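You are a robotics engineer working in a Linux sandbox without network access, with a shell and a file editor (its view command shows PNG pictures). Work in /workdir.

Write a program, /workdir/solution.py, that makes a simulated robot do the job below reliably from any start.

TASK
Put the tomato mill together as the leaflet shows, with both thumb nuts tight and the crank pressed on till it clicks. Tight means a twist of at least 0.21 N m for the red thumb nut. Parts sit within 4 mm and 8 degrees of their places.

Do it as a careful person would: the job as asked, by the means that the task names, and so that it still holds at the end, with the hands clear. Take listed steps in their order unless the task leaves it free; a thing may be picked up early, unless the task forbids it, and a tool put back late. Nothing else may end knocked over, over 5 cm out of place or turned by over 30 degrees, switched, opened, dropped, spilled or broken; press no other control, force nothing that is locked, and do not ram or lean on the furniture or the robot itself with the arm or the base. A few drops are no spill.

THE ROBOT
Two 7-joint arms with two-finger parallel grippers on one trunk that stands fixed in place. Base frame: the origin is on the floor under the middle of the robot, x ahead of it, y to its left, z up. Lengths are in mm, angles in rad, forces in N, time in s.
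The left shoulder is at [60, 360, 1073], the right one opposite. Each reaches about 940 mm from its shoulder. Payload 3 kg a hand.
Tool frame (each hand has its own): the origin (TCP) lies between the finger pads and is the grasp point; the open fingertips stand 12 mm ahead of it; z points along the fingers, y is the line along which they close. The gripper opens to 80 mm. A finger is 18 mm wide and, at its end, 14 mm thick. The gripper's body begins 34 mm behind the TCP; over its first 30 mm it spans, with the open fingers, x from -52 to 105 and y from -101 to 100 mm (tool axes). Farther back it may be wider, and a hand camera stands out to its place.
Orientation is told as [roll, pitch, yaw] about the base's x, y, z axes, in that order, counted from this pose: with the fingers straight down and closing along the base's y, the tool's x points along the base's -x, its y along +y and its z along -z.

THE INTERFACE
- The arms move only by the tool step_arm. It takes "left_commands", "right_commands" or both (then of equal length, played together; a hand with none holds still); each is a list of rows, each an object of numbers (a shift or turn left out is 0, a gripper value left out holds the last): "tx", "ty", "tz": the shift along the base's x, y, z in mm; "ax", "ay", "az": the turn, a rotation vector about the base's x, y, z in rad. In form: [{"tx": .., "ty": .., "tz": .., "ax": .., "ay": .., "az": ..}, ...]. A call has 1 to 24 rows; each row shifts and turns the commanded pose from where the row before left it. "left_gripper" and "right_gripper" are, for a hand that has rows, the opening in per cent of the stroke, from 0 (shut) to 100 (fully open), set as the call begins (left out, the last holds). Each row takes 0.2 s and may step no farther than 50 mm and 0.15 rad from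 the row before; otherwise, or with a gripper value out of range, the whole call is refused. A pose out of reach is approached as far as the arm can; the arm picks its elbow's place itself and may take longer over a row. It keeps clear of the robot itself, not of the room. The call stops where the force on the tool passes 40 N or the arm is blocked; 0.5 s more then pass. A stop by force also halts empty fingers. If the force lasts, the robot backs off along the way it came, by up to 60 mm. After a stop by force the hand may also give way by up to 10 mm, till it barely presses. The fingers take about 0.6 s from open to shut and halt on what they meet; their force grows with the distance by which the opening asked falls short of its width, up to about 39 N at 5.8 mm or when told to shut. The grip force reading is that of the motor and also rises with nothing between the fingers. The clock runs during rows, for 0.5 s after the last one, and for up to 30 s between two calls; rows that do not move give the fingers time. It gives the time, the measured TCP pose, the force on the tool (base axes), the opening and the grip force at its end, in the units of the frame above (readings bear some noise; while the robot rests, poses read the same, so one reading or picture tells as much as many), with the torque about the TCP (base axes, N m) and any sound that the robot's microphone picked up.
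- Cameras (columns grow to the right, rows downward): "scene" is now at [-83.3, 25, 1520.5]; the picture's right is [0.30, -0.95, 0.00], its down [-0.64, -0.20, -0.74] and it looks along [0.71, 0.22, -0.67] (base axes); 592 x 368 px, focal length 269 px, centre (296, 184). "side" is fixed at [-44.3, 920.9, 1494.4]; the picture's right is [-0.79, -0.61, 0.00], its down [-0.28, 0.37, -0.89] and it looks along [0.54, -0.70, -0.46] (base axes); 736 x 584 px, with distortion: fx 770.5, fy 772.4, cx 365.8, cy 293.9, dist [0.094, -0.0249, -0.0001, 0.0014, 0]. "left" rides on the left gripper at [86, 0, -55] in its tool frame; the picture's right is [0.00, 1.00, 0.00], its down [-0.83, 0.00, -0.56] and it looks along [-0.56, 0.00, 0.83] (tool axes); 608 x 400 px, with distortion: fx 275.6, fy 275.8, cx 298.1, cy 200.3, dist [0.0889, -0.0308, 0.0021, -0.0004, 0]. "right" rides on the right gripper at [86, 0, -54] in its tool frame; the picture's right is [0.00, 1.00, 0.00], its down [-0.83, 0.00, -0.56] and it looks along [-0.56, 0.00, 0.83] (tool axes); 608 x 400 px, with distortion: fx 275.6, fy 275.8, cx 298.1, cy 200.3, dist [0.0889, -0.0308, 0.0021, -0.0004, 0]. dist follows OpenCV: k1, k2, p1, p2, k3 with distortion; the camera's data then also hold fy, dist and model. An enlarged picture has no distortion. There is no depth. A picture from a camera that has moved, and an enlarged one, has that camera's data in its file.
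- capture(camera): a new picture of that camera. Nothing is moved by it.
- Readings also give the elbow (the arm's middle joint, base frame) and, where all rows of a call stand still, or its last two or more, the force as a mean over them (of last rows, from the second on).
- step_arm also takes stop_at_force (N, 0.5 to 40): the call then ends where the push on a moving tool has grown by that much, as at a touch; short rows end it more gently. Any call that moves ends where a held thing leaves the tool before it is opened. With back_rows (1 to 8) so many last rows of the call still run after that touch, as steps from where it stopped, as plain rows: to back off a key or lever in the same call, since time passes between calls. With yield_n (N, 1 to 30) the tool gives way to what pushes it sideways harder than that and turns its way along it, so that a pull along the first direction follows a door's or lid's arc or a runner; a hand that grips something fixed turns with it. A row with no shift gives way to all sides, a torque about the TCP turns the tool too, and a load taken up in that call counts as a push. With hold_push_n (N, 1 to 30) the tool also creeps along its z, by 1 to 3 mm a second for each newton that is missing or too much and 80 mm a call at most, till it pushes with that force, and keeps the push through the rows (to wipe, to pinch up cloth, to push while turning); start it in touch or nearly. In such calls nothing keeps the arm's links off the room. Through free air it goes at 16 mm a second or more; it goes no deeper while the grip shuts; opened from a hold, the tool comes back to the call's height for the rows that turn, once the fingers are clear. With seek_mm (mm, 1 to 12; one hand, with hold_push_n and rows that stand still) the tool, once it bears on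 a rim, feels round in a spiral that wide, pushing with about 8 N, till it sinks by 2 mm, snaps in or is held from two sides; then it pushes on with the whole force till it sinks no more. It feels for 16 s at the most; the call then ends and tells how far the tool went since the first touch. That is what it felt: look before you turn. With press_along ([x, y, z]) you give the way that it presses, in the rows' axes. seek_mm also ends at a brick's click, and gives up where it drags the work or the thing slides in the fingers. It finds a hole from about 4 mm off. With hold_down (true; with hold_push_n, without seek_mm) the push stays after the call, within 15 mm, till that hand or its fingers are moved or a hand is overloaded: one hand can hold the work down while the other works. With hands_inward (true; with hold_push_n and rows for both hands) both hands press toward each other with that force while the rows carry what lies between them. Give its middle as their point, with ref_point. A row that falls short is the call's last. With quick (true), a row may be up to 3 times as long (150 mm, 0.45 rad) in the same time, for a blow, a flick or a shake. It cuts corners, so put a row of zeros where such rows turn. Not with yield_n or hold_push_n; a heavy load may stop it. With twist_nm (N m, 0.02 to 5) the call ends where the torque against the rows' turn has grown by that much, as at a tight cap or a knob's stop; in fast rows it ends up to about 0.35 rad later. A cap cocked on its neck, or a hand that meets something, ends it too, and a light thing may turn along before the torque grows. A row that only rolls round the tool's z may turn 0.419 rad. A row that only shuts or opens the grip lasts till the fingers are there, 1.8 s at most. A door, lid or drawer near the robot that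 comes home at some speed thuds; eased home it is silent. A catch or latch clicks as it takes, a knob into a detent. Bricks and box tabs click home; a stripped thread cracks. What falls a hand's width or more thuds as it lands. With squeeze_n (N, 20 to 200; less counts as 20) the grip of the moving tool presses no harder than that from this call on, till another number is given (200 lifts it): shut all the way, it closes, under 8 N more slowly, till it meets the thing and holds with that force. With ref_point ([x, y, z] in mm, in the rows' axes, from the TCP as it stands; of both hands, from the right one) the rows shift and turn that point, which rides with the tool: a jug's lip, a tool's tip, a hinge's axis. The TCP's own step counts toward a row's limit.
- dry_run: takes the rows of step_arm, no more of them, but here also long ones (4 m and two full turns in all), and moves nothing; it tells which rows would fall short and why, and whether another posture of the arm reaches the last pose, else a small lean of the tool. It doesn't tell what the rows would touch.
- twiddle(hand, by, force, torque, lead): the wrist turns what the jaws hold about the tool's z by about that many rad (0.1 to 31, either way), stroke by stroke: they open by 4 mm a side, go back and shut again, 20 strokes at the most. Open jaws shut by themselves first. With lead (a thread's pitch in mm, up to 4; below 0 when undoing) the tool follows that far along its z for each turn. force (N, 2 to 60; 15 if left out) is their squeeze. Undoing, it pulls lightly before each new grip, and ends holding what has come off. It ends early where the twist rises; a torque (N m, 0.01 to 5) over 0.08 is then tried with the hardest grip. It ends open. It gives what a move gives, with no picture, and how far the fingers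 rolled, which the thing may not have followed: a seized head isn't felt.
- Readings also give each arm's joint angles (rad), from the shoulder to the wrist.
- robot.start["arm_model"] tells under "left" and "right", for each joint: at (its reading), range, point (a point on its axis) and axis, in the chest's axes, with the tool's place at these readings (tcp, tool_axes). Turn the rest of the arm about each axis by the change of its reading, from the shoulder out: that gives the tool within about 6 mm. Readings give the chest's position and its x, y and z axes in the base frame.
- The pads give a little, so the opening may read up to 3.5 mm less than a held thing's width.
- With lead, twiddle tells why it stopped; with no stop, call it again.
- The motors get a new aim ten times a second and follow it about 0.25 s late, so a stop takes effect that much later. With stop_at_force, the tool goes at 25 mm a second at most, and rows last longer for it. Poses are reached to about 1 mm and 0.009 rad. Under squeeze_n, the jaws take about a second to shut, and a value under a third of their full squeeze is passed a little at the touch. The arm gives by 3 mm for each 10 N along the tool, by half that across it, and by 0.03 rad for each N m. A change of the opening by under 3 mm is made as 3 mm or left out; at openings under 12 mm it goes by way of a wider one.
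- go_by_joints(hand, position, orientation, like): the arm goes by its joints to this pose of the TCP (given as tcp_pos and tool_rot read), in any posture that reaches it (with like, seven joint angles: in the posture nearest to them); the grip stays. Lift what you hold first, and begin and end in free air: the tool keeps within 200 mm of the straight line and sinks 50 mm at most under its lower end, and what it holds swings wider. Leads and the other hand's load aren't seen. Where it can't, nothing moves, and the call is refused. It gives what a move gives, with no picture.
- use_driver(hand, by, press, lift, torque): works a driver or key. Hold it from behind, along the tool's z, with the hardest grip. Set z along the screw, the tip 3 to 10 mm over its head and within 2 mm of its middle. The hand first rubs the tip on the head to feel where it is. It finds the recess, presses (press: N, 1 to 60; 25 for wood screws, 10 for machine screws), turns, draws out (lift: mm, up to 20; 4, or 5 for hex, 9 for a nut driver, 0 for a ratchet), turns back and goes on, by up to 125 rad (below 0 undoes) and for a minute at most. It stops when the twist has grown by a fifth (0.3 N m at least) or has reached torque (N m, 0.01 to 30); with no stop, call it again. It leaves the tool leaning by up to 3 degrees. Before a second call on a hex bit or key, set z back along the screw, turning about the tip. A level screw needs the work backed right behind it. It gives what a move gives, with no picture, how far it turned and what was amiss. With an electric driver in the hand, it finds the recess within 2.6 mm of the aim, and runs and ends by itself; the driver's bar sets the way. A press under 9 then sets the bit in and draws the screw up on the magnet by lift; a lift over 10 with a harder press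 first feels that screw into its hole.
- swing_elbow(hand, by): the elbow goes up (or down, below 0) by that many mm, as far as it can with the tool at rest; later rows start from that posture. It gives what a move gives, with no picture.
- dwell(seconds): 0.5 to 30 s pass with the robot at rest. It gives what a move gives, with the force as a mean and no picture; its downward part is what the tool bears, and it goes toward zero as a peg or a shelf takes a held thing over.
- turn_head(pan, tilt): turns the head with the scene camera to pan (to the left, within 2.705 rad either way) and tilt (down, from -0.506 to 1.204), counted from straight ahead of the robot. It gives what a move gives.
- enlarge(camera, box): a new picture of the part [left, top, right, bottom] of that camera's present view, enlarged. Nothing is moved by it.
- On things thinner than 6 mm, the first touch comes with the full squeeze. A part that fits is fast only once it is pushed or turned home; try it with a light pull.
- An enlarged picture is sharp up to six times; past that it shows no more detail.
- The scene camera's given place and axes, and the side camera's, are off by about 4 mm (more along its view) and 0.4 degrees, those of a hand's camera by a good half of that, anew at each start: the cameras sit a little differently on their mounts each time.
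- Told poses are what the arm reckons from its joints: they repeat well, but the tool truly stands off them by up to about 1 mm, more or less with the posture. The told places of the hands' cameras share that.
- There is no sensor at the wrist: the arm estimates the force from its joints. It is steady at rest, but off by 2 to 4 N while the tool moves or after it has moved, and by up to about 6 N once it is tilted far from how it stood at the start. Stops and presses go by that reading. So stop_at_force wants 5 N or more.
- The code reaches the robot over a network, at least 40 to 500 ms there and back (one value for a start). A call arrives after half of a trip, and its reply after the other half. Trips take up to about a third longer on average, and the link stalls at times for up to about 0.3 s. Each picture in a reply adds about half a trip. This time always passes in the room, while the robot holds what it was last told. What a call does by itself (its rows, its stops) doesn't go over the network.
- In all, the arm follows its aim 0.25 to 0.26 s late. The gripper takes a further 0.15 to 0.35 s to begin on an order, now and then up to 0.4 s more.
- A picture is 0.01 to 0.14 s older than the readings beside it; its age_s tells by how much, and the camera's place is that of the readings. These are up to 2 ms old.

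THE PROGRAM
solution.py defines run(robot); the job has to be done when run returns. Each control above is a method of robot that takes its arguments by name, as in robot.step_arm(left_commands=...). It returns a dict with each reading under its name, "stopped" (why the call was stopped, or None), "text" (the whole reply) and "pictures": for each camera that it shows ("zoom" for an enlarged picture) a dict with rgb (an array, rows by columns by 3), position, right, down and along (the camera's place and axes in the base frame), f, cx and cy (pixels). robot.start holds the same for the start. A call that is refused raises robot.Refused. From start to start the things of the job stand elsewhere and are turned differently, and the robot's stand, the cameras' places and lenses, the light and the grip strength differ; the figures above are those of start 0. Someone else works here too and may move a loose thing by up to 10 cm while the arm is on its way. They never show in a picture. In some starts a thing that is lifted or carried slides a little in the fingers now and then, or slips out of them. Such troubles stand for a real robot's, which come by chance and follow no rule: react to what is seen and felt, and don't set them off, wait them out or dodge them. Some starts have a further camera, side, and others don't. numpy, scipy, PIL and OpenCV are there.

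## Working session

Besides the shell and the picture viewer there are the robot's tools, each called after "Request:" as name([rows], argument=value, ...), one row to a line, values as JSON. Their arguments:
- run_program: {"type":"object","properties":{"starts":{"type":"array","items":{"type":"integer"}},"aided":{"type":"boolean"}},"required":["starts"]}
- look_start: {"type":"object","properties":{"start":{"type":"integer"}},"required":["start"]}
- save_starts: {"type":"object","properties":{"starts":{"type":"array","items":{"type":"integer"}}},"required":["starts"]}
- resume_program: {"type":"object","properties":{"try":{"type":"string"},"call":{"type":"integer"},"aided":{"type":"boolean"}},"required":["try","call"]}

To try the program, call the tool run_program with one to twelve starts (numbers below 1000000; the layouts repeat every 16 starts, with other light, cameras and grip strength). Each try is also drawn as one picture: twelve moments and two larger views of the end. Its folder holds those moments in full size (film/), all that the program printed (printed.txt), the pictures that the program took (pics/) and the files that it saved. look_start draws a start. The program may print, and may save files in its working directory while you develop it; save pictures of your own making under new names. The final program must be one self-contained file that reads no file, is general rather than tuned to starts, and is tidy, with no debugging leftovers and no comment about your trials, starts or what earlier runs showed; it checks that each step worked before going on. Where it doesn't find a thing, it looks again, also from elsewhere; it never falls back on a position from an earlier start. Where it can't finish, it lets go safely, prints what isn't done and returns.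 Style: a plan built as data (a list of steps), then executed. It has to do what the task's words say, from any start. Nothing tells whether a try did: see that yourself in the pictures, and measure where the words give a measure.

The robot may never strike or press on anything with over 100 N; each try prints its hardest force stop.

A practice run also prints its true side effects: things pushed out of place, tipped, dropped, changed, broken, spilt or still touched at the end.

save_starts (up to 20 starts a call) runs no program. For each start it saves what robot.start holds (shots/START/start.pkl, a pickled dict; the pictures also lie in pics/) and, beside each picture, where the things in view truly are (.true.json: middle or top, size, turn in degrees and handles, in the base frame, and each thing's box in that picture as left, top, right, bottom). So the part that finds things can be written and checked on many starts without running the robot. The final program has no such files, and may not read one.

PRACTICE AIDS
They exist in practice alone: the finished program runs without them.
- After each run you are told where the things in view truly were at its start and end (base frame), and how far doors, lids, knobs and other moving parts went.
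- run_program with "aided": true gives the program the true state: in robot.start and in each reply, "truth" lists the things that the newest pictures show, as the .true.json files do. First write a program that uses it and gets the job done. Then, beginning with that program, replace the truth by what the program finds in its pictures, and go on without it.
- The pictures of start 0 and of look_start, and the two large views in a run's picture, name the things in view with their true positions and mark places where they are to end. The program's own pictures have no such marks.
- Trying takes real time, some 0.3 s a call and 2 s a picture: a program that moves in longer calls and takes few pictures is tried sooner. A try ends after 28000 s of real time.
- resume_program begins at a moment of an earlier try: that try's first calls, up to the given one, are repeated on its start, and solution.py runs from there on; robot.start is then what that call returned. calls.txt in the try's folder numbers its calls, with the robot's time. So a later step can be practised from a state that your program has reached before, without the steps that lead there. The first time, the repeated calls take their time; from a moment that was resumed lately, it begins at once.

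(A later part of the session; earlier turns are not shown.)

View /tmp/scenes0.png

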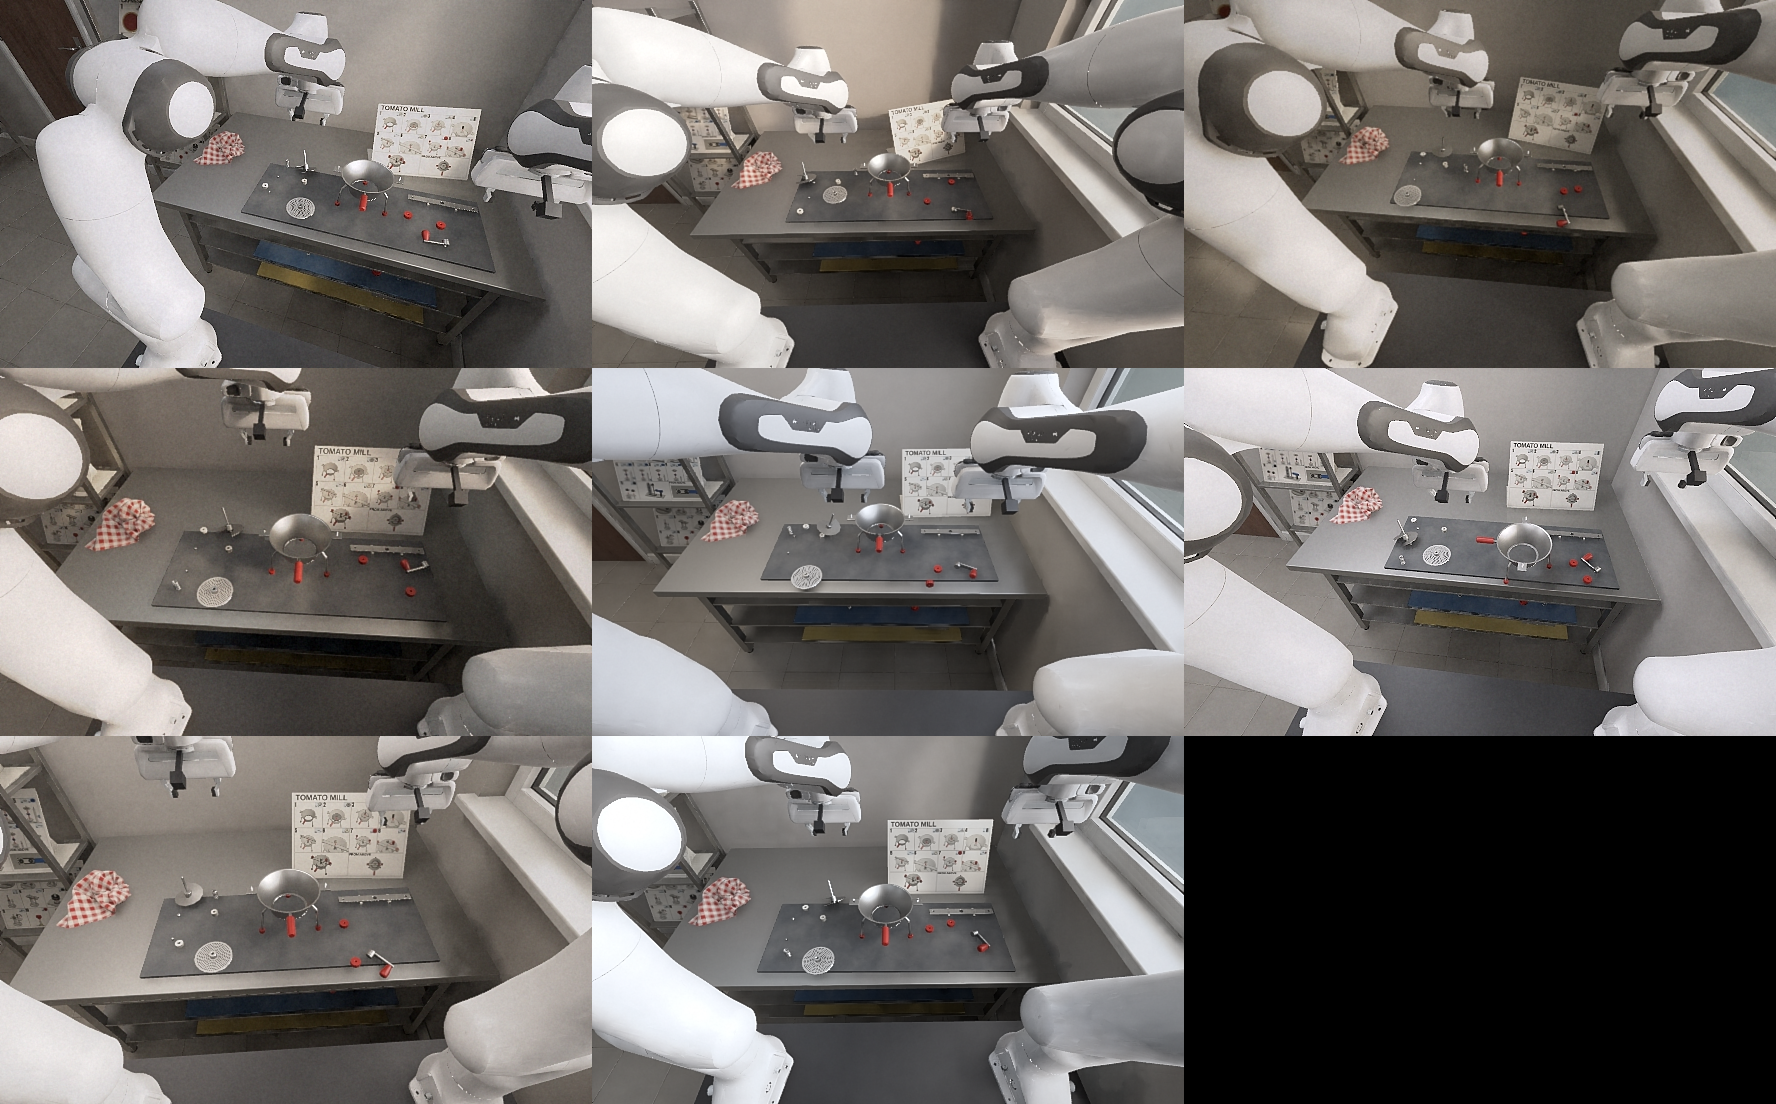

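```bash
cd /workdir; mkdir -p dev; cat > dev/base.py <<'E'
import numpy as np, cv2, pickle, math
from scipy.spatial.transform import Rotation as Rot
R0=np.diag([-1.,1.,-1.])
def rpy2R(r): return Rot.from_euler('xyz',r).as_matrix()@R0
class B:
    def __init__(s,robot):
        s.r=robot; s.last=robot.start; s.n=0
    def pose(s,h): return np.array(s.last[h+'_tcp_pos'],float), rpy2R(s.last[h+'_tool_rot'])
    def move(s,h,p,R=None,grip=None,step=40,astep=0.12,**kw):
        p0,Ra=s.pose(h)
        if R is None: R=Ra
        d=np.array(p,float)-p0; w=Rot.from_matrix(R@Ra.T).as_rotvec()
        n=max(1,int(math.ceil(max(np.linalg.norm(d)/step,np.linalg.norm(w)/astep))))
        rows=[dict(zip(('tx','ty','tz','ax','ay','az'),map(float,[*(d/n),*(w/n)])))]*n
        while rows:
            a={h+'_commands':rows[:24]}; rows=rows[24:]
            if grip is not None: a[h+'_gripper']=grip
            s.last=s.r.step_arm(**a,**kw)
            if s.last['stopped']: print('STOP',s.last['stopped']); break
        return s.last
    def save(s,name,pic):
        cv2.imwrite(name+'.png',pic['rgb'][:,:,::-1]); pickle.dump(pic,open(name+'.pkl','wb'))
    def snap(s,cam,name):
        o=s.r.capture(camera=cam); s.save(name,o['pictures'][cam]); return o['pictures'][cam]
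    def zoom(s,cam,P,half,name):
        pic=s.r.capture(camera=cam)['pictures'][cam]
        u=proj(pic,P)
        H,W=pic['rgb'].shape[:2]
        box=[max(0,u[0]-half),max(0,u[1]-half*H/W),min(W,u[0]+half),min(H,u[1]+half*H/W)]
        o=s.r.enlarge(camera=cam,box=[int(b) for b in box]); s.save(name,o['pictures']['zoom']); return o
def proj(pic,P):
    d=np.asarray(P,float)-pic['position']
    z=d@pic['along']; x=d@pic['right']/z; y=d@pic['down']/z
    if 'dist' in pic:
        k1,k2,p1,p2,k3=pic['dist']; r2=x*x+y*y; g=1+k1*r2+k2*r2*r2+k3*r2**3
        x,y=x*g+2*p1*x*y+p2*(r2+2*x*x),y*g+p1*(r2+2*y*y)+2*p2*x*y
    return np.stack([pic['f']*x+pic['cx'],pic.get('fy',pic['f'])*y+pic['cy']],-1)
E
cat dev/base.py > solution.py; cat >> solution.py <<'E'
def run(robot):
    b=B(robot)
    print(robot.start.get('truth'))
    for i,box in enumerate([[370,100,480,180],[372,108,426,145],[424,108,478,145],[372,130,426,180],[424,130,478,180]]):
        o=robot.enlarge(camera='scene',box=box); b.save(f'leaf{i}',o['pictures']['zoom'])
    print(o['text']); print({k:(v if k!='rgb' else v.shape) for k,v in o['pictures']['zoom'].items()})
    R=rpy2R([0,-0.45,0])
    o=b.move('right',[780,-230,1020],R)
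    print(o['text']); print(o.keys(), o['pictures'].keys())
    b.snap('right','r0')
    for i,box in enumerate([[100,0,400,200],[250,0,550,200],[100,150,400,350],[250,150,550,350]]):
        o=robot.enlarge(camera='right',box=box); b.save(f'rleaf{i}',o['pictures']['zoom'])
    print(o['text']); print({k:(v if k!='rgb' else v.shape) for k,v in o['pictures']['zoom'].items()})
E
```

```text
(no output)
```

Request:
run_program(starts=[0], aided=true)

```text
start 0: the program ran to its end; ended at 8 s after 11 calls; force stops 0; side effects: none; picture: runs/002_start0/film.png
truly, at the start (base frame, mm): tomato mill bowl middle [692.0, -1.0, 829.0], turned -90.0 degrees; sieve disc middle [607.0, 222.0, 763.0], turned 97.0 degrees; mill rotor middle [853.0, 274.0, 796.0], turned 167.0 degrees; short spring middle [843.0, 355.0, 771.0], turned -109.0 degrees; cross bar middle [788.0, -301.0, 764.0], turned -90.0 degrees; bearing bush middle [675.0, 396.0, 761.0], turned -55.0 degrees; red thumb nut middle [667.0, -287.0, 762.0], turned -138.0 degrees; red thumb nut middle [683.0, -175.0, 762.0], turned -3.0 degrees; mill crank middle [599.0, -264.0, 767.0], turned 93.0 degrees; grey prep board middle [686.0, -2.0, 754.0], turned -90.0 degrees
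truly, at the end (base frame, mm): tomato mill bowl middle [692.0, -1.0, 829.0], turned -90.0 degrees; sieve disc middle [607.0, 222.0, 763.0], turned 97.0 degrees; mill rotor middle [853.0, 274.0, 796.0], turned 167.0 degrees; short spring middle [843.0, 355.0, 771.0], turned -109.0 degrees; cross bar middle [788.0, -301.0, 764.0], turned -90.0 degrees; bearing bush middle [675.0, 396.0, 761.0], turned -55.0 degrees; red thumb nut middle [667.0, -287.0, 762.0], turned -138.0 degrees; red thumb nut middle [683.0, -175.0, 762.0], turned -3.0 degrees; mill crank middle [599.0, -264.0, 767.0], turned 93.0 degrees; leaflet middle [1056.0, -204.0, 873.0], turned -80.0 degrees; grey prep board middle [686.0, -2.0, 754.0], turned -90.0 degrees
 -55.0, 'tilt': 0, 'foot_top_z': [754.0, 769.0]}, {'name': 'red thumb nut', 'centre': [667.0, -287.0, 762.0], 'size': [30.0, 30.0, 17.0], 'yaw': -138.0, 'tilt': 0, 'foot_top_z': [754.0, 771.0]}, {'name': 'red thumb nut', 'centre': [683.0, -175.0, 762.0], 'size': [30.0, 30.0, 17.0], 'yaw': -3.0, 'tilt': 0, 'foot_top_z': [754.0, 771.0]}, {'name': 'mill crank', 'centre': [599.0, -264.0, 767.0], 'size': [86.0, 25.0, 45.0], 'yaw': 93.0, 'tilt': 82, 'foot_top_z': [749.0, 784.0]}, {'name': 'grey prep board', 'centre': [686.0, -2.0, 754.0], 'size': [880.0, 320.0, 28.0], 'yaw': -90.0, 'tilt': 0, 'foot_top_z': [740.0, 768.0]}]
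7.36 times; it has an f, cx and cy of its own
{'position': array([ -83.3,   25.1, 1520.5]), 'right': array([ 0.297 , -0.9549,  0.    ]), 'down': array([-0.6391, -0.1988, -0.743 ]), 'along': array([ 0.7094,  0.2207, -0.6693]), 'f': 1982.8, 'cx': -844.8, 'cy': 397.4, 'age_s': 0.029, 'rgb': (368, 592, 3)}
time: 5.6
left_tcp_pos: [656.5, 215.9, 1112.4]
left_tool_rot: [0.0, 0.0, 0.0]
left_force: [-1.5, -1.0, 0.3]
left_wrist_torque: [0.07, -0.14, 0.04]
left_finger_gap: 79.9
left_finger_force: 0.1
left_joint angles: [0.171, 0.175, 0.072, 1.737, -0.012, 1.23, 0.246]
left_elbow: [193.1, 331.0, 1369.8]
right_tcp_pos: [779.8, -230.9, 1020.6]
right_tool_rot: [-0.001, -0.452, -0.002]
right_force: [2.2, -0.4, 0.2]
right_wrist_torque: [-0.09, 0.04, 0.07]
right_finger_gap: 79.9
right_finger_force: 0.0
right_joint angles: [0.094, 0.421, 0.096, 1.775, -0.241, 0.515, 0.36]
right_elbow: [261.9, -332.9, 1328.0]
right joints allow a turn about the tool's z of: [2.443, -4.363]
chest position: [0.1, -0.1, 1072.9]
chest axes: [[1.0, 0.0, -0.0001], [0.0, 1.0, 0.0], [0.0001, 0.0, 1.0]]
head pan, tilt: [0.302, 0.733]
dict_keys(['stopped', 'text', 'time', 'left_tcp_pos', 'left_tool_rot', 'left_force', 'left_wrist_torque', 'left_finger_gap', 'left_finger_force', 'left_joint angles', 'left_elbow', 'right_tcp_pos', 'right_tool_rot', 'right_force', 'right_wrist_torque', 'right_finger_gap', 'right_finger_force', 'right_joint angles', 'right_elbow', "right joints allow a turn about the tool's z of", 'chest position', 'chest axes', 'head pan, tilt', 'truth', 'pictures']) dict_keys([])
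2.03 times; it has an f, cx and cy of its own
{'position': array([ 679.1, -230.6, 1031.5]), 'right': array([ 0.0026,  1.    , -0.0034]), 'down': array([0.4988, 0.0016, 0.8668]), 'along': array([ 0.8668, -0.0039, -0.4987]), 'f': 559.3, 'cx': 108.9, 'cy': 101.4, 'age_s': 0.048, 'rgb': (397, 608, 3)}
```

```bash
cd /workdir; ls -R runs/002_start0 | head -60; cat runs/002_start0/calls.txt; cd runs/002_start0; python3 -c "
from PIL import Image
import glob
f=lambda n:Image.open(glob.glob('**/'+n+'.png',recursive=True)[0])
W=Image.new('RGB',(608*3,400*2))
for i,n in enumerate(['r0','rleaf0','rleaf1','leaf0','rleaf2','rleaf3']): W.paste(f(n),(608*(i%3),400*(i//3)))
W.rotate(180).save('/tmp/a.png')
"
```

```text
runs/002_start0:
calls.txt
film
film.png
leaf0.pkl
leaf0.png
leaf1.pkl
leaf1.png
leaf2.pkl
leaf2.png
leaf3.pkl
leaf3.png
leaf4.pkl
leaf4.png
pics
printed.txt
r0.pkl
r0.png
rleaf0.pkl
rleaf0.png
rleaf1.pkl
rleaf1.png
rleaf2.pkl
rleaf2.png
rleaf3.pkl
rleaf3.png
solution.py

runs/002_start0/film:
00_0s.png
01_0s.png
02_0s.png
03_6s.png
04_6s.png
05_6s.png
06_6s.png
07_6s.png
08_6s.png
09_8s.png
10_8s.png
11_8s.png

runs/002_start0/pics:
000_left.json
000_left.png
000_right.json
000_right.png
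000_scene.json
000_scene.png
000_side.json
000_side.png
001_zoom.json
001_zoom.png
002_zoom.json
002_zoom.png
003_zoom.json
003_zoom.png
004_zoom.json
004_zoom.png
005_zoom.json
1 0.2 s enlarge
2 0.7 s enlarge
3 1.1 s enlarge
4 1.6 s enlarge
5 2.0 s enlarge
6 5.6 s step_arm
7 5.9 s capture
8 6.4 s enlarge
9 6.9 s enlarge
10 7.4 s enlarge
11 7.9 s enlarge
```

View /tmp/a.png

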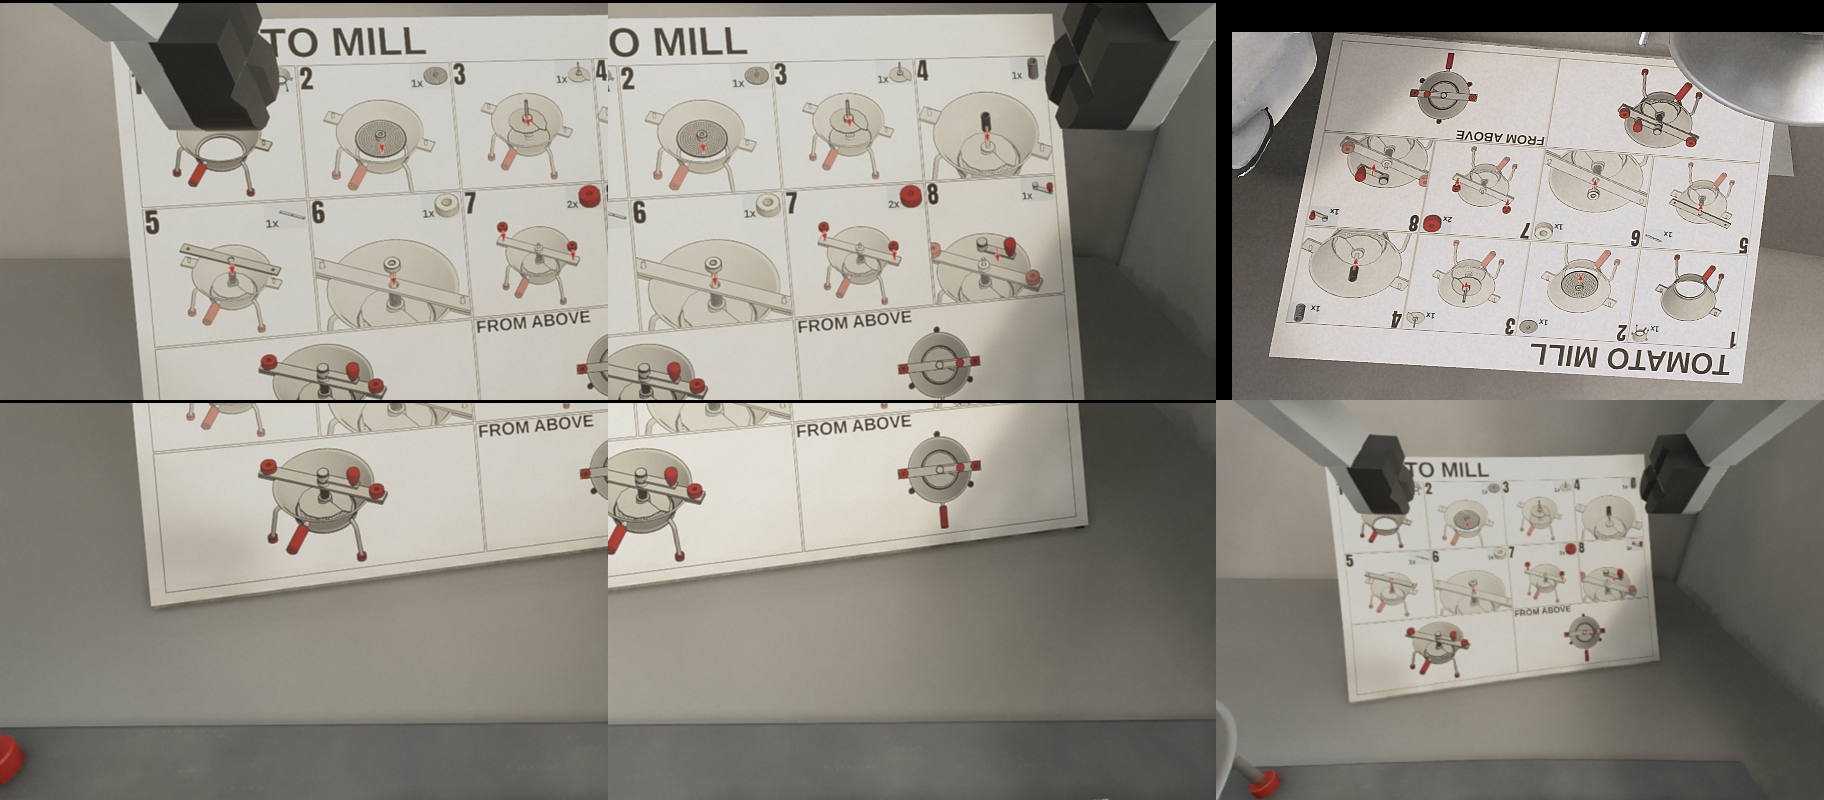

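```bash
cd /workdir; cat >> dev/base.py <<'E'
CAM=np.array([86.,0,-55]); CAL=np.array([-0.562,0,0.827])
def view(b,h,P,dist,rpy):
    R=rpy2R(rpy)
    c=np.array(P,float)-R@CAL*dist
    return b.move(h,c-R@CAM,R)
E
cat dev/base.py > solution.py; cat >> solution.py <<'E'
def run(robot):
    b=B(robot)
    R=rpy2R([0,-0.2,0])
    o=b.move('right',[790,-230,1080],R)
    pic=b.snap('right','r0')
    R=rpy2R([0,-0.45,0])
    o=b.move('right',[780,-230,1020],R)
    # panels (picture is upside down)
    for i,(x,y) in enumerate([(608-175,400-140),(608-255,400-115),(608-325,400-112),(608-395,400-110),(608-170,400-190),(608-255,400-185),(608-330,400-178),(608-400,400-175),(608-220,400-250),(608-370,400-235)]):
        o=robot.enlarge(camera='right',box=[x-50,y-37,x+50,y+37]); b.save(f'p{i}',o['pictures']['zoom'])
    b.move('right',[600,-280,1050],rpy2R([0,0,0]))
    items={'crank':[599,-264,767],'nut':[683,-175,762],'bar':[788,-301,764]}
    for n,P in items.items():
        for k,(rpy,d) in enumerate([([0,0.597,0],230),([0,-0.1,0],230)]):
            view(b,'right',P,d,rpy); b.snap('right',f'{n}{k}')
            b.zoom('right',P,{'nut':51,'crank':75,'bar':170}[n],f'{n}{k}z')
    b.move('right',[500,-350,1080],rpy2R([0,0,0]))
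    items={'disc':[607,222,763],'bush':[675,396,761],'spring':[843,355,771],'rotor':[853,274,790],'bowl':[720,-1,860]}
    for n,P in items.items():
        for k,(rpy,d) in enumerate([([0,0.597,0],260),([0,-0.1,0],260)]):
            if n=='bowl': d=300
            view(b,'left',P,d,rpy); b.snap('left',f'{n}{k}')
            b.zoom('left',P,{'bush':51,'spring':51,'disc':100,'rotor':110,'bowl':180}[n],f'{n}{k}z')
E
cat > dev/mont.py <<'E'
import sys,glob
from PIL import Image, ImageDraw
d=sys.argv[1]; cols=int(sys.argv[2]); rot=int(sys.argv[3]); names=sys.argv[4:]
ims=[Image.open(f'{d}/{n}.png').convert('RGB').rotate(rot) for n in names]
w=max(i.width for i in ims); h=max(i.height for i in ims)
W=Image.new('RGB',(w*cols,h*((len(ims)+cols-1)//cols)))
for i,im in enumerate(ims):
    ImageDraw.Draw(im).text((3,3),names[i],fill=(255,255,0)); W.paste(im,(w*(i%cols),h*(i//cols)))
W.save('/tmp/a.png')
E
```

```text
(no output)
```

Request:
run_program(starts=[0])

```text
start 0: the program ran to its end; ended at 71 s after 79 calls; force stops 0; side effects: none; picture: runs/003_start0/film.png
truly, at the start (base frame, mm): tomato mill bowl middle [692.0, -1.0, 829.0], turned -90.0 degrees; sieve disc middle [607.0, 222.0, 763.0], turned 97.0 degrees; mill rotor middle [853.0, 274.0, 796.0], turned 167.0 degrees; short spring middle [843.0, 355.0, 771.0], turned -109.0 degrees; cross bar middle [788.0, -301.0, 764.0], turned -90.0 degrees; bearing bush middle [675.0, 396.0, 761.0], turned -55.0 degrees; red thumb nut middle [667.0, -287.0, 762.0], turned -138.0 degrees; red thumb nut middle [683.0, -175.0, 762.0], turned -3.0 degrees; mill crank middle [599.0, -264.0, 767.0], turned 93.0 degrees; grey prep board middle [686.0, -2.0, 754.0], turned -90.0 degrees
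truly, at the end (base frame, mm): tomato mill bowl middle [690.0, 4.0, 829.0], turned -91.0 degrees; sieve disc middle [607.0, 222.0, 763.0], turned 97.0 degrees; mill rotor middle [853.0, 274.0, 796.0], turned 167.0 degrees; short spring middle [843.0, 355.0, 771.0], turned -109.0 degrees; cross bar middle [788.0, -301.0, 764.0], turned -90.0 degrees; bearing bush middle [675.0, 396.0, 761.0], turned -55.0 degrees; red thumb nut middle [667.0, -287.0, 762.0], turned -138.0 degrees; red thumb nut middle [683.0, -175.0, 762.0], turned -3.0 degrees; mill crank middle [599.0, -264.0, 767.0], turned 93.0 degrees; grey prep board middle [686.0, -2.0, 754.0], turned -90.0 degrees
```

```bash
cd /workdir; python3 dev/mont.py runs/003_start0 4 180 p0 p1 p2 p3 p4 p5 p6 p7 p8 p9; cp /tmp/a.png /tmp/b.png;  python3 dev/mont.py runs/003_start0 3 180 crank0z nut0z bar0z crank1z nut1z bar1z; cp /tmp/a.png /tmp/c.png; python3 dev/mont.py runs/003_start0 3 180 disc0z bush0z spring0z disc1z bush1z spring1z rotor0z rotor1z bowl0z
```

```text
(no output)
```

View /tmp/b.png

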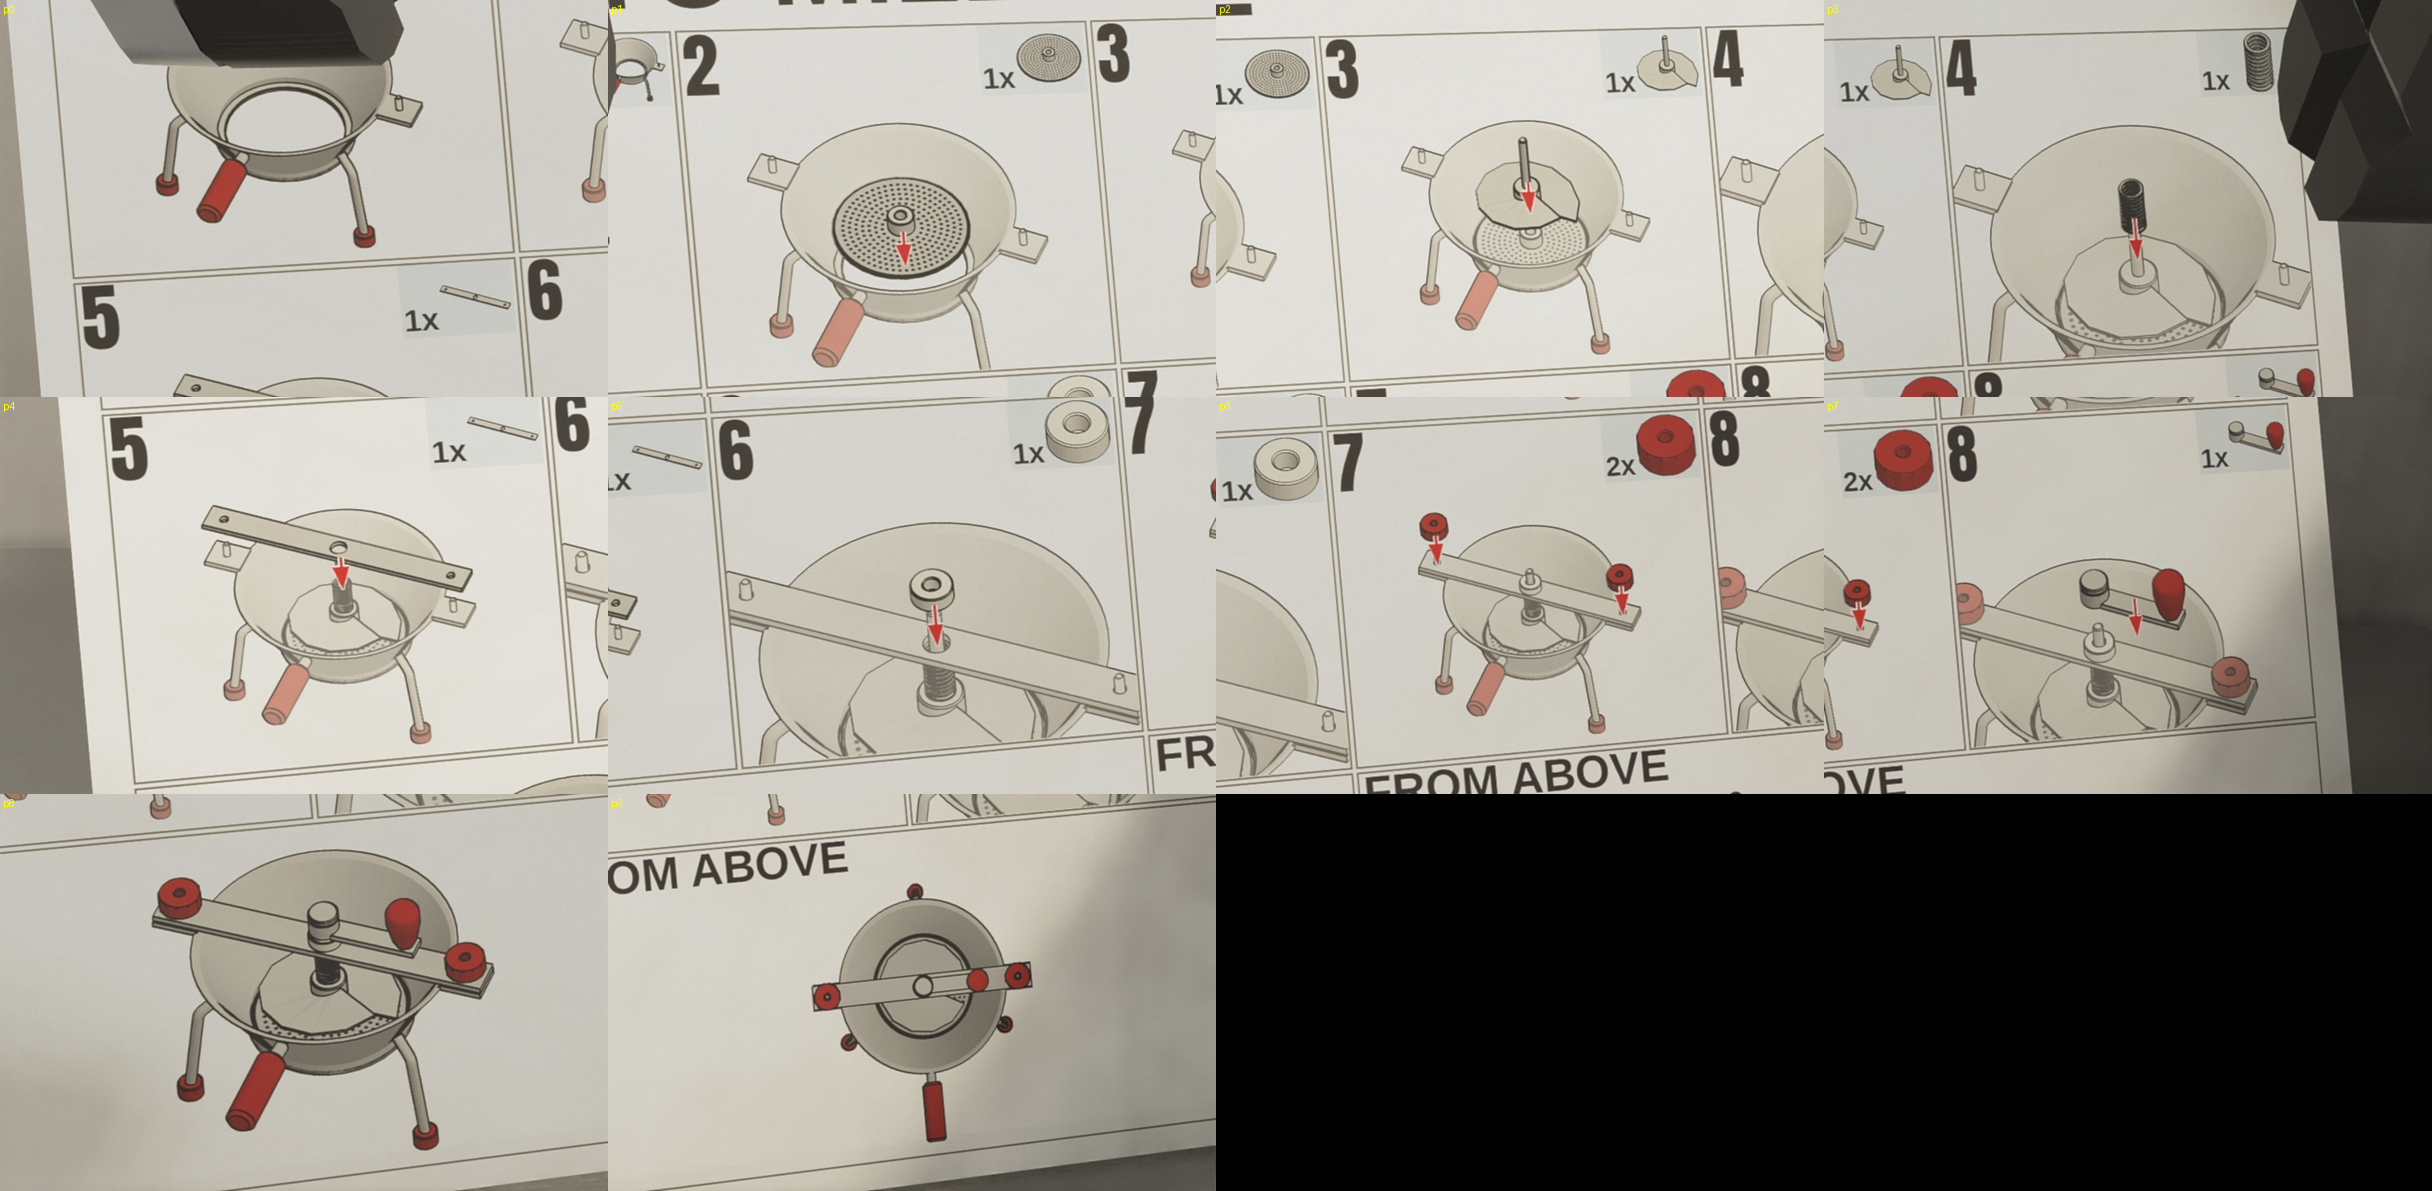

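View /tmp/c.png

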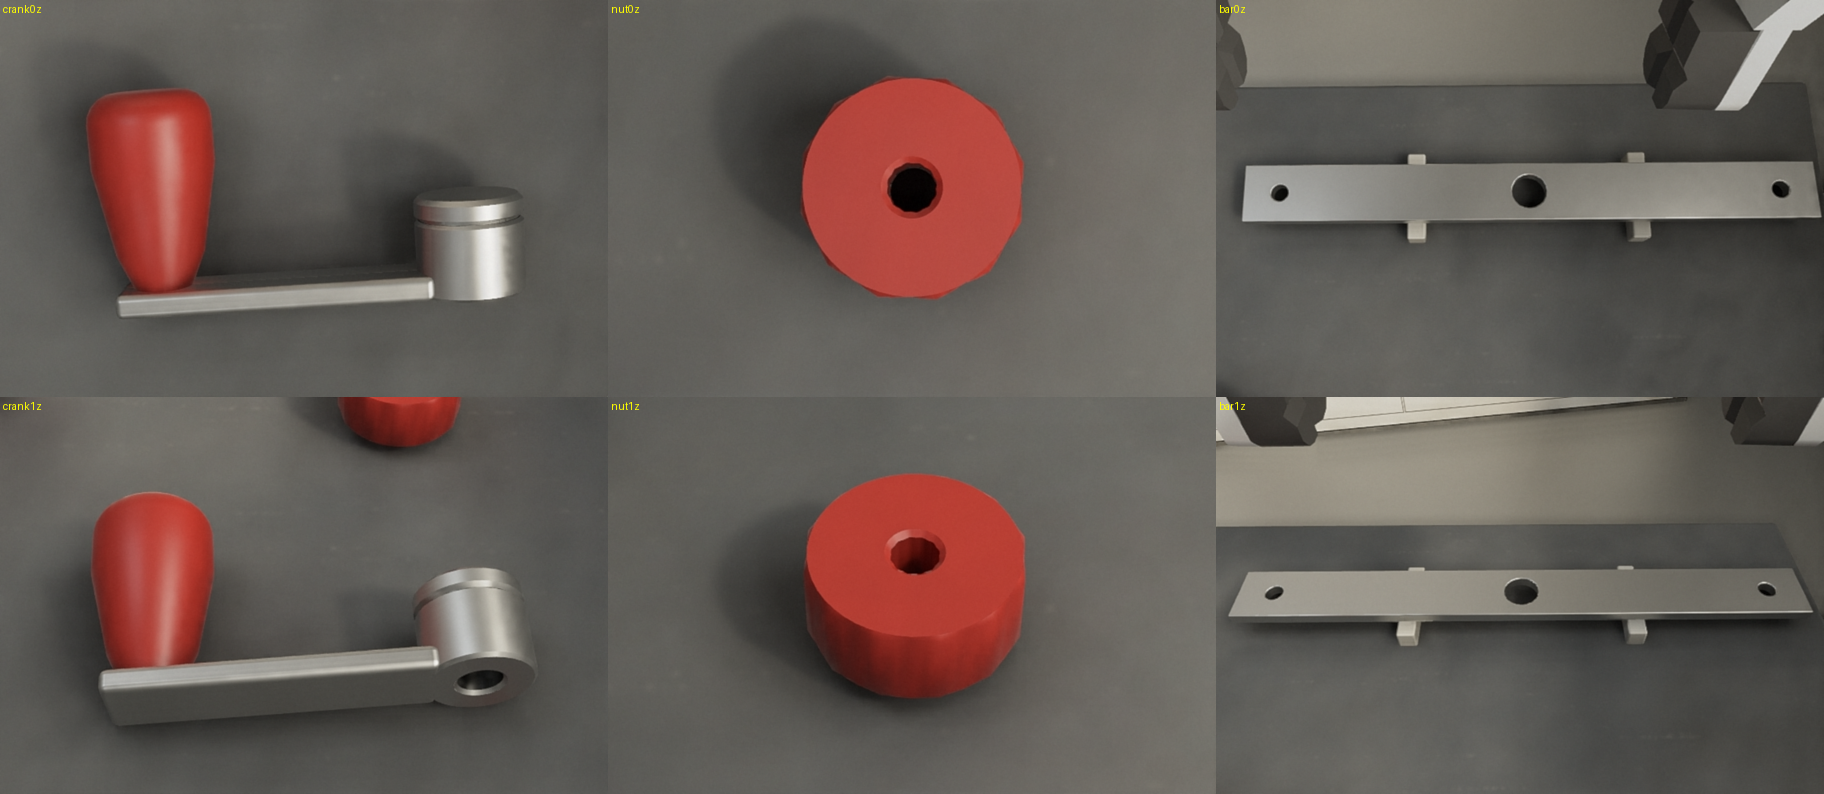

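View /tmp/a.png

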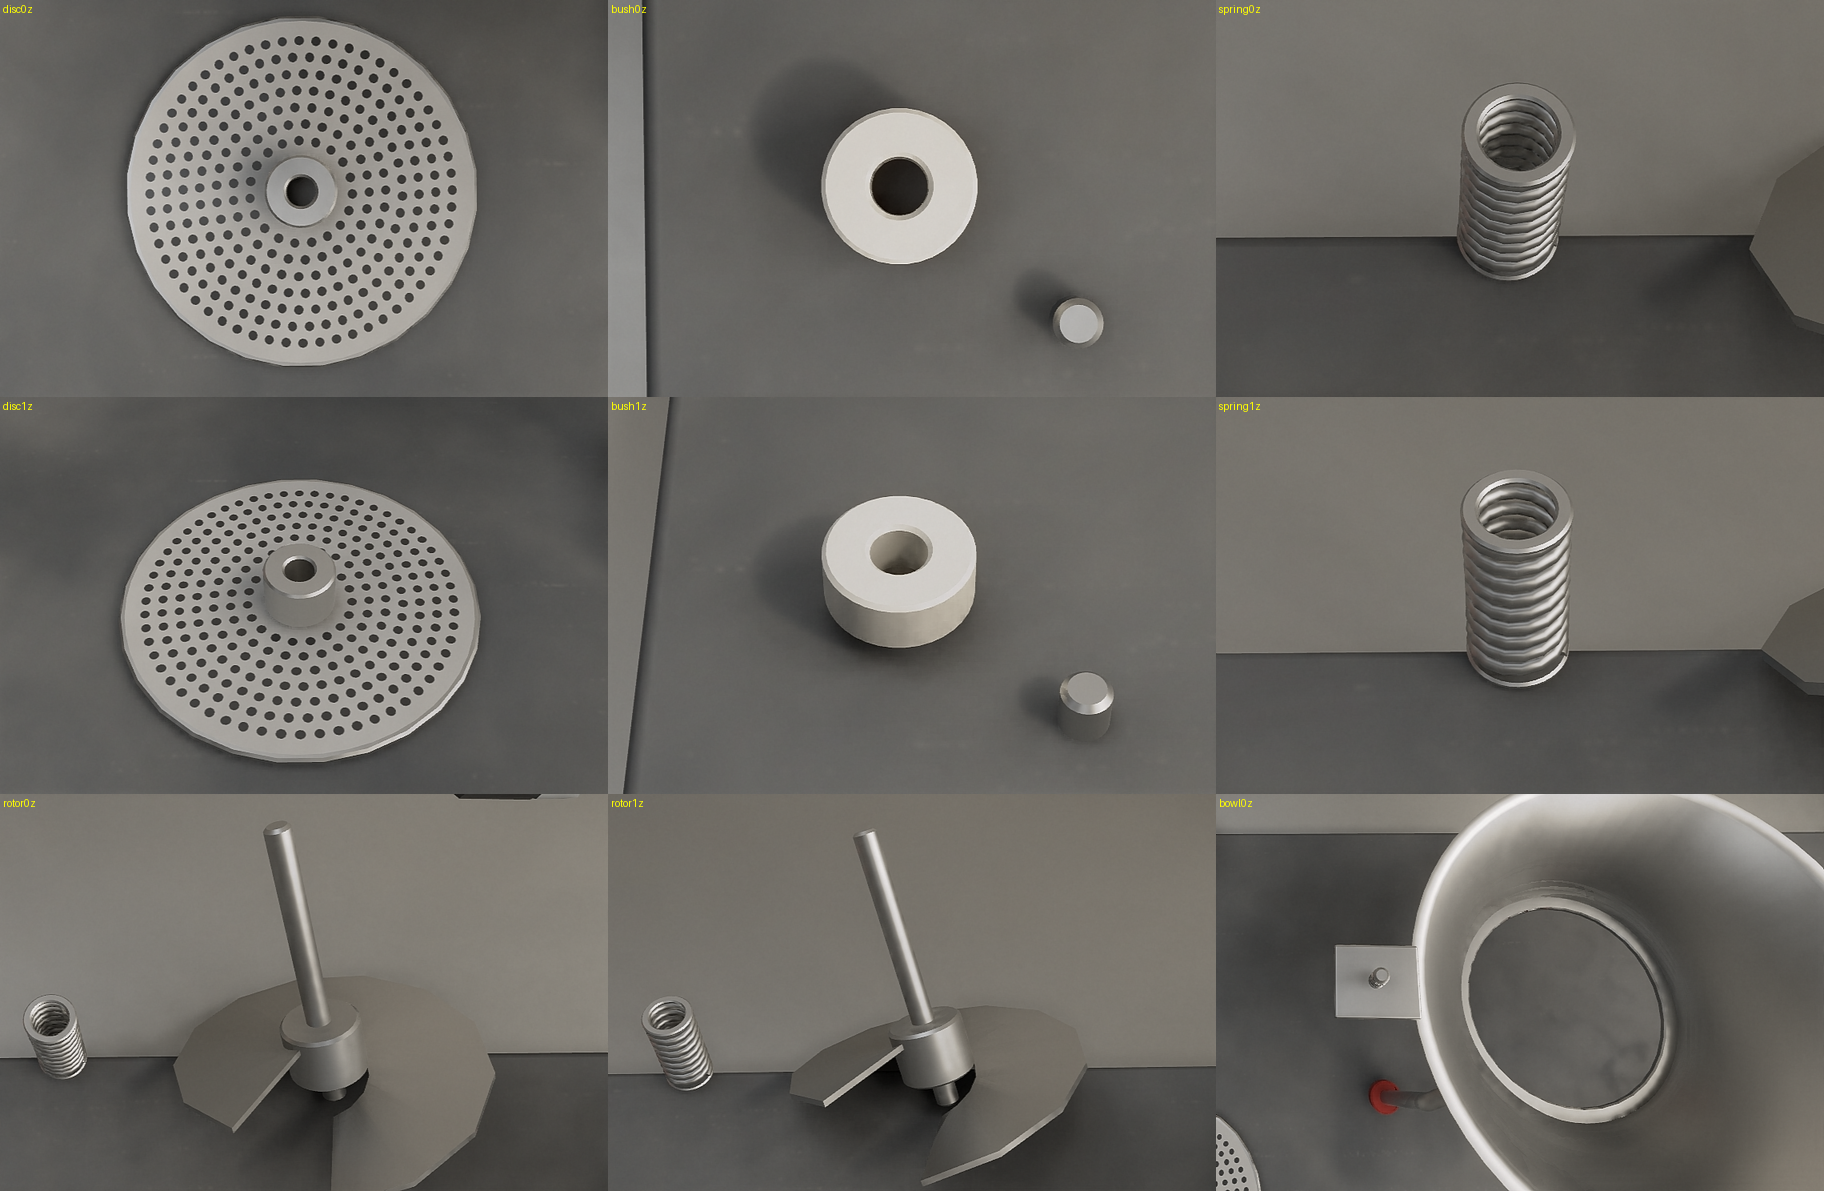

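View /workdir/runs/003_start0/film.png

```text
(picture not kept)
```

```bash
cd /workdir; python3 -c "
from PIL import Image
W=Image.new('RGB',(656*3,420*2))
for i,s in enumerate([4,5,12,13,15,11]):
    W.paste(Image.open(f'shots/{s}/pics/000_side.png').crop((40,164,696,584)),(656*(i%3),420*(i//3)))
W.save('/tmp/a.png')
"; for s in $(seq 0 15); do cat shots/$s/pics/000_side.json | cut -c1-50; echo; done | sort | uniq | head -3
```

```text
{"position": [-24.1, 1148.3, 1297.5], "right": [-0
{"position": [-44.3, 920.9, 1494.4], "right": [-0.
```

View /tmp/a.png

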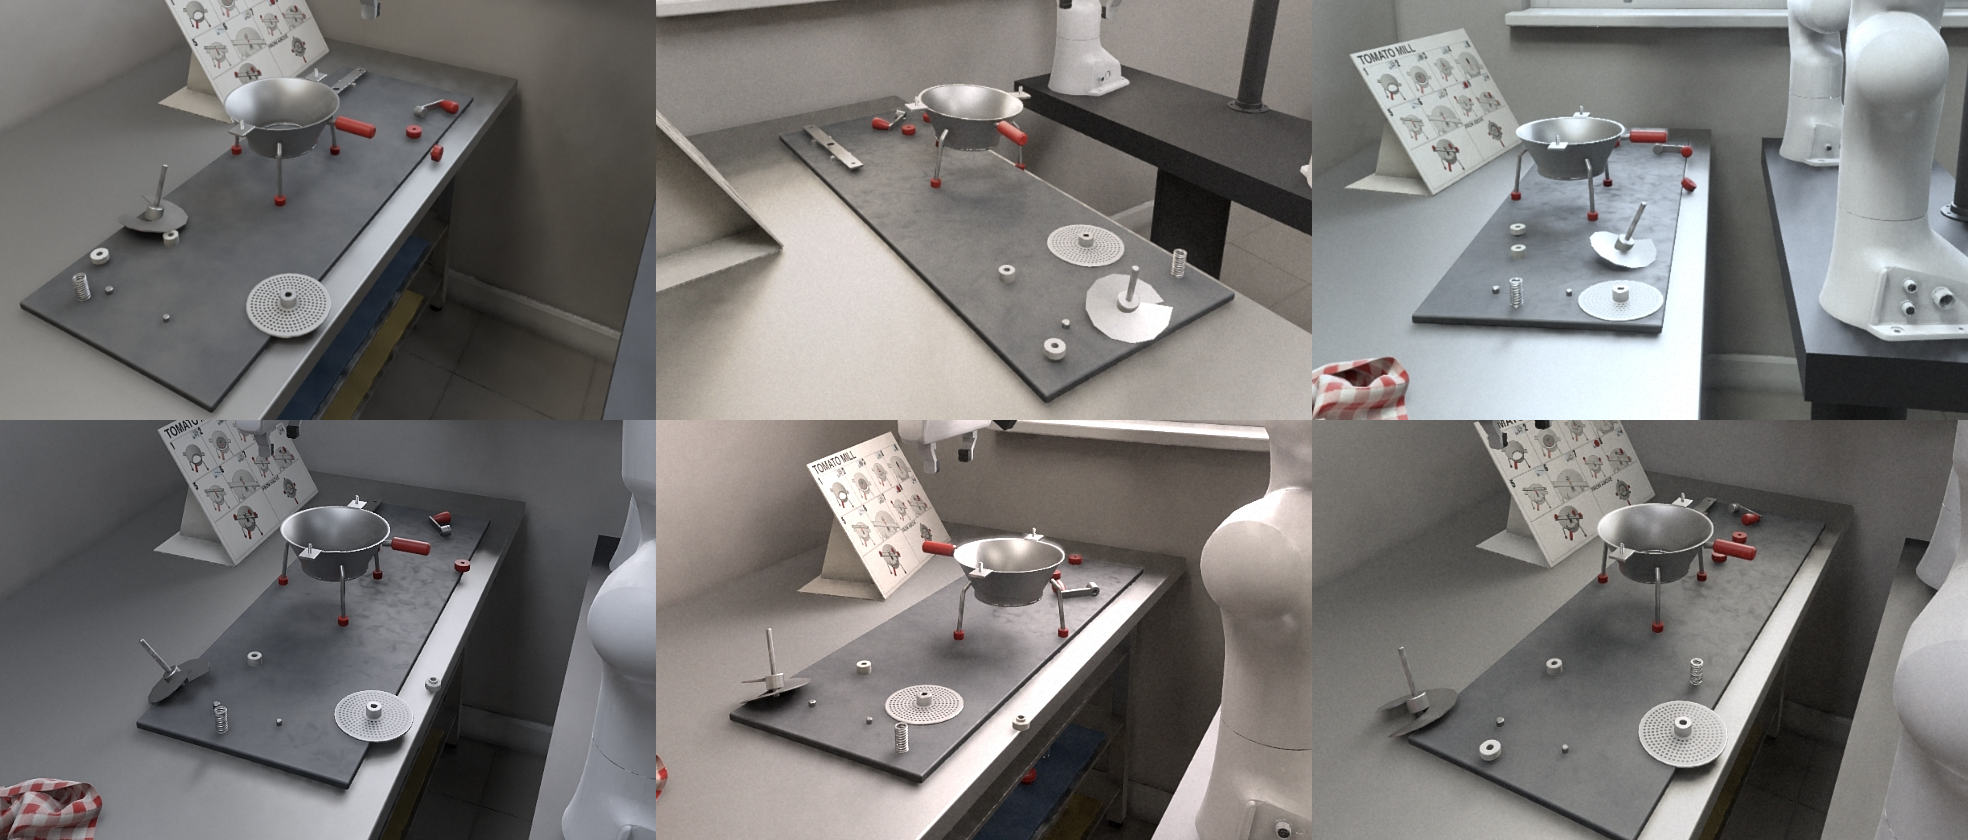

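```bash
cd /workdir; cat dev/base.py > solution.py; cat >> solution.py <<'E'
def zz(b,cam,P,mm,name):
    p,R=b.pose(cam)
    pic=b.pic
    u=proj(pic,P); half=max(51,mm*pic['f']/((np.array(P)-pic['position'])@pic['along']))
    H,W=400,608
    x0=int(np.clip(u[0]-half,0,W-2*half)); hh=half*H/W; y0=int(np.clip(u[1]-hh,0,H-2*hh))
    o=b.r.enlarge(camera=cam,box=[x0,y0,int(x0+2*half),int(y0+2*hh)]); b.save(name,o['pictures']['zoom'])
def run(robot):
    b=B(robot)
    b.move('left',[450,420,1100],rpy2R([0,0,0]))
    C=np.array([589,-20,880.])
    for k,(rpy,d) in enumerate([([0,0.5,0],290),([0,0.5,1.2],290),([0,0,0],290),([0,0,0.8],290),([0,0,1.57],290),([0,-0.5,1.57],330),([0,-0.8,1.3],400)]):
        o=view(b,'right',C,d,rpy); print(k,o['right_tcp_pos'],o['right_tool_rot'],o['right_elbow'],o['right_joint angles'])
        b.pic=b.snap('right',f'bowlR{k}')
        zz(b,'right',C,150,f'bowlR{k}z')
        zz(b,'right',C+[0,-110,15],30,f'bowlR{k}a')
        zz(b,'right',C+[0,110,15],30,f'bowlR{k}b')
    b.move('right',[500,-350,1080],rpy2R([0,0,0]))
    for n,P,mm,views in [('crank',[466,-370,767],55,[([0,0.5,0],260),([0,-0.2,0],260),([0,-0.2,-1.2],260)])]:
      for k,(rpy,d) in enumerate(views):
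        o=view(b,'right',P,d,rpy); print(k,o['right_tcp_pos'],o['right_tool_rot'],o['right_elbow'],o['right_joint angles'])
        b.pic=b.snap('right',f'{n}{k}'); zz(b,'right',P,mm,f'{n}{k}z')
    b.move('right',[500,-350,1080],rpy2R([0,0,0]))
    for n,P,mm,views in [('bush',[344,165,747],20,[([0,0.5,-0.8],250),([0,-0.2,-1.57],230),([0,-0.6,-1.57],300)]),
          ('rotor',[705,337,790],80,[([0,0.3,0],260),([0,-0.2,0],260),([0,-0.6,0],300),([0,-0.2,-1],260),([0,-0.2,1],260),([0,-0.6,0.7],300)])]:
      for k,(rpy,d) in enumerate(views):
        o=view(b,'left',P,d,rpy); print(k,o['left_tcp_pos'],o['left_tool_rot'],o['left_elbow'],o['left_joint angles'])
        b.pic=b.snap('left',f'{n}{k}'); zz(b,'left',P,mm,f'{n}{k}z')
      b.move('left',[450,350,1000],rpy2R([0,0,0]))
E
```

```text
(no output)
```

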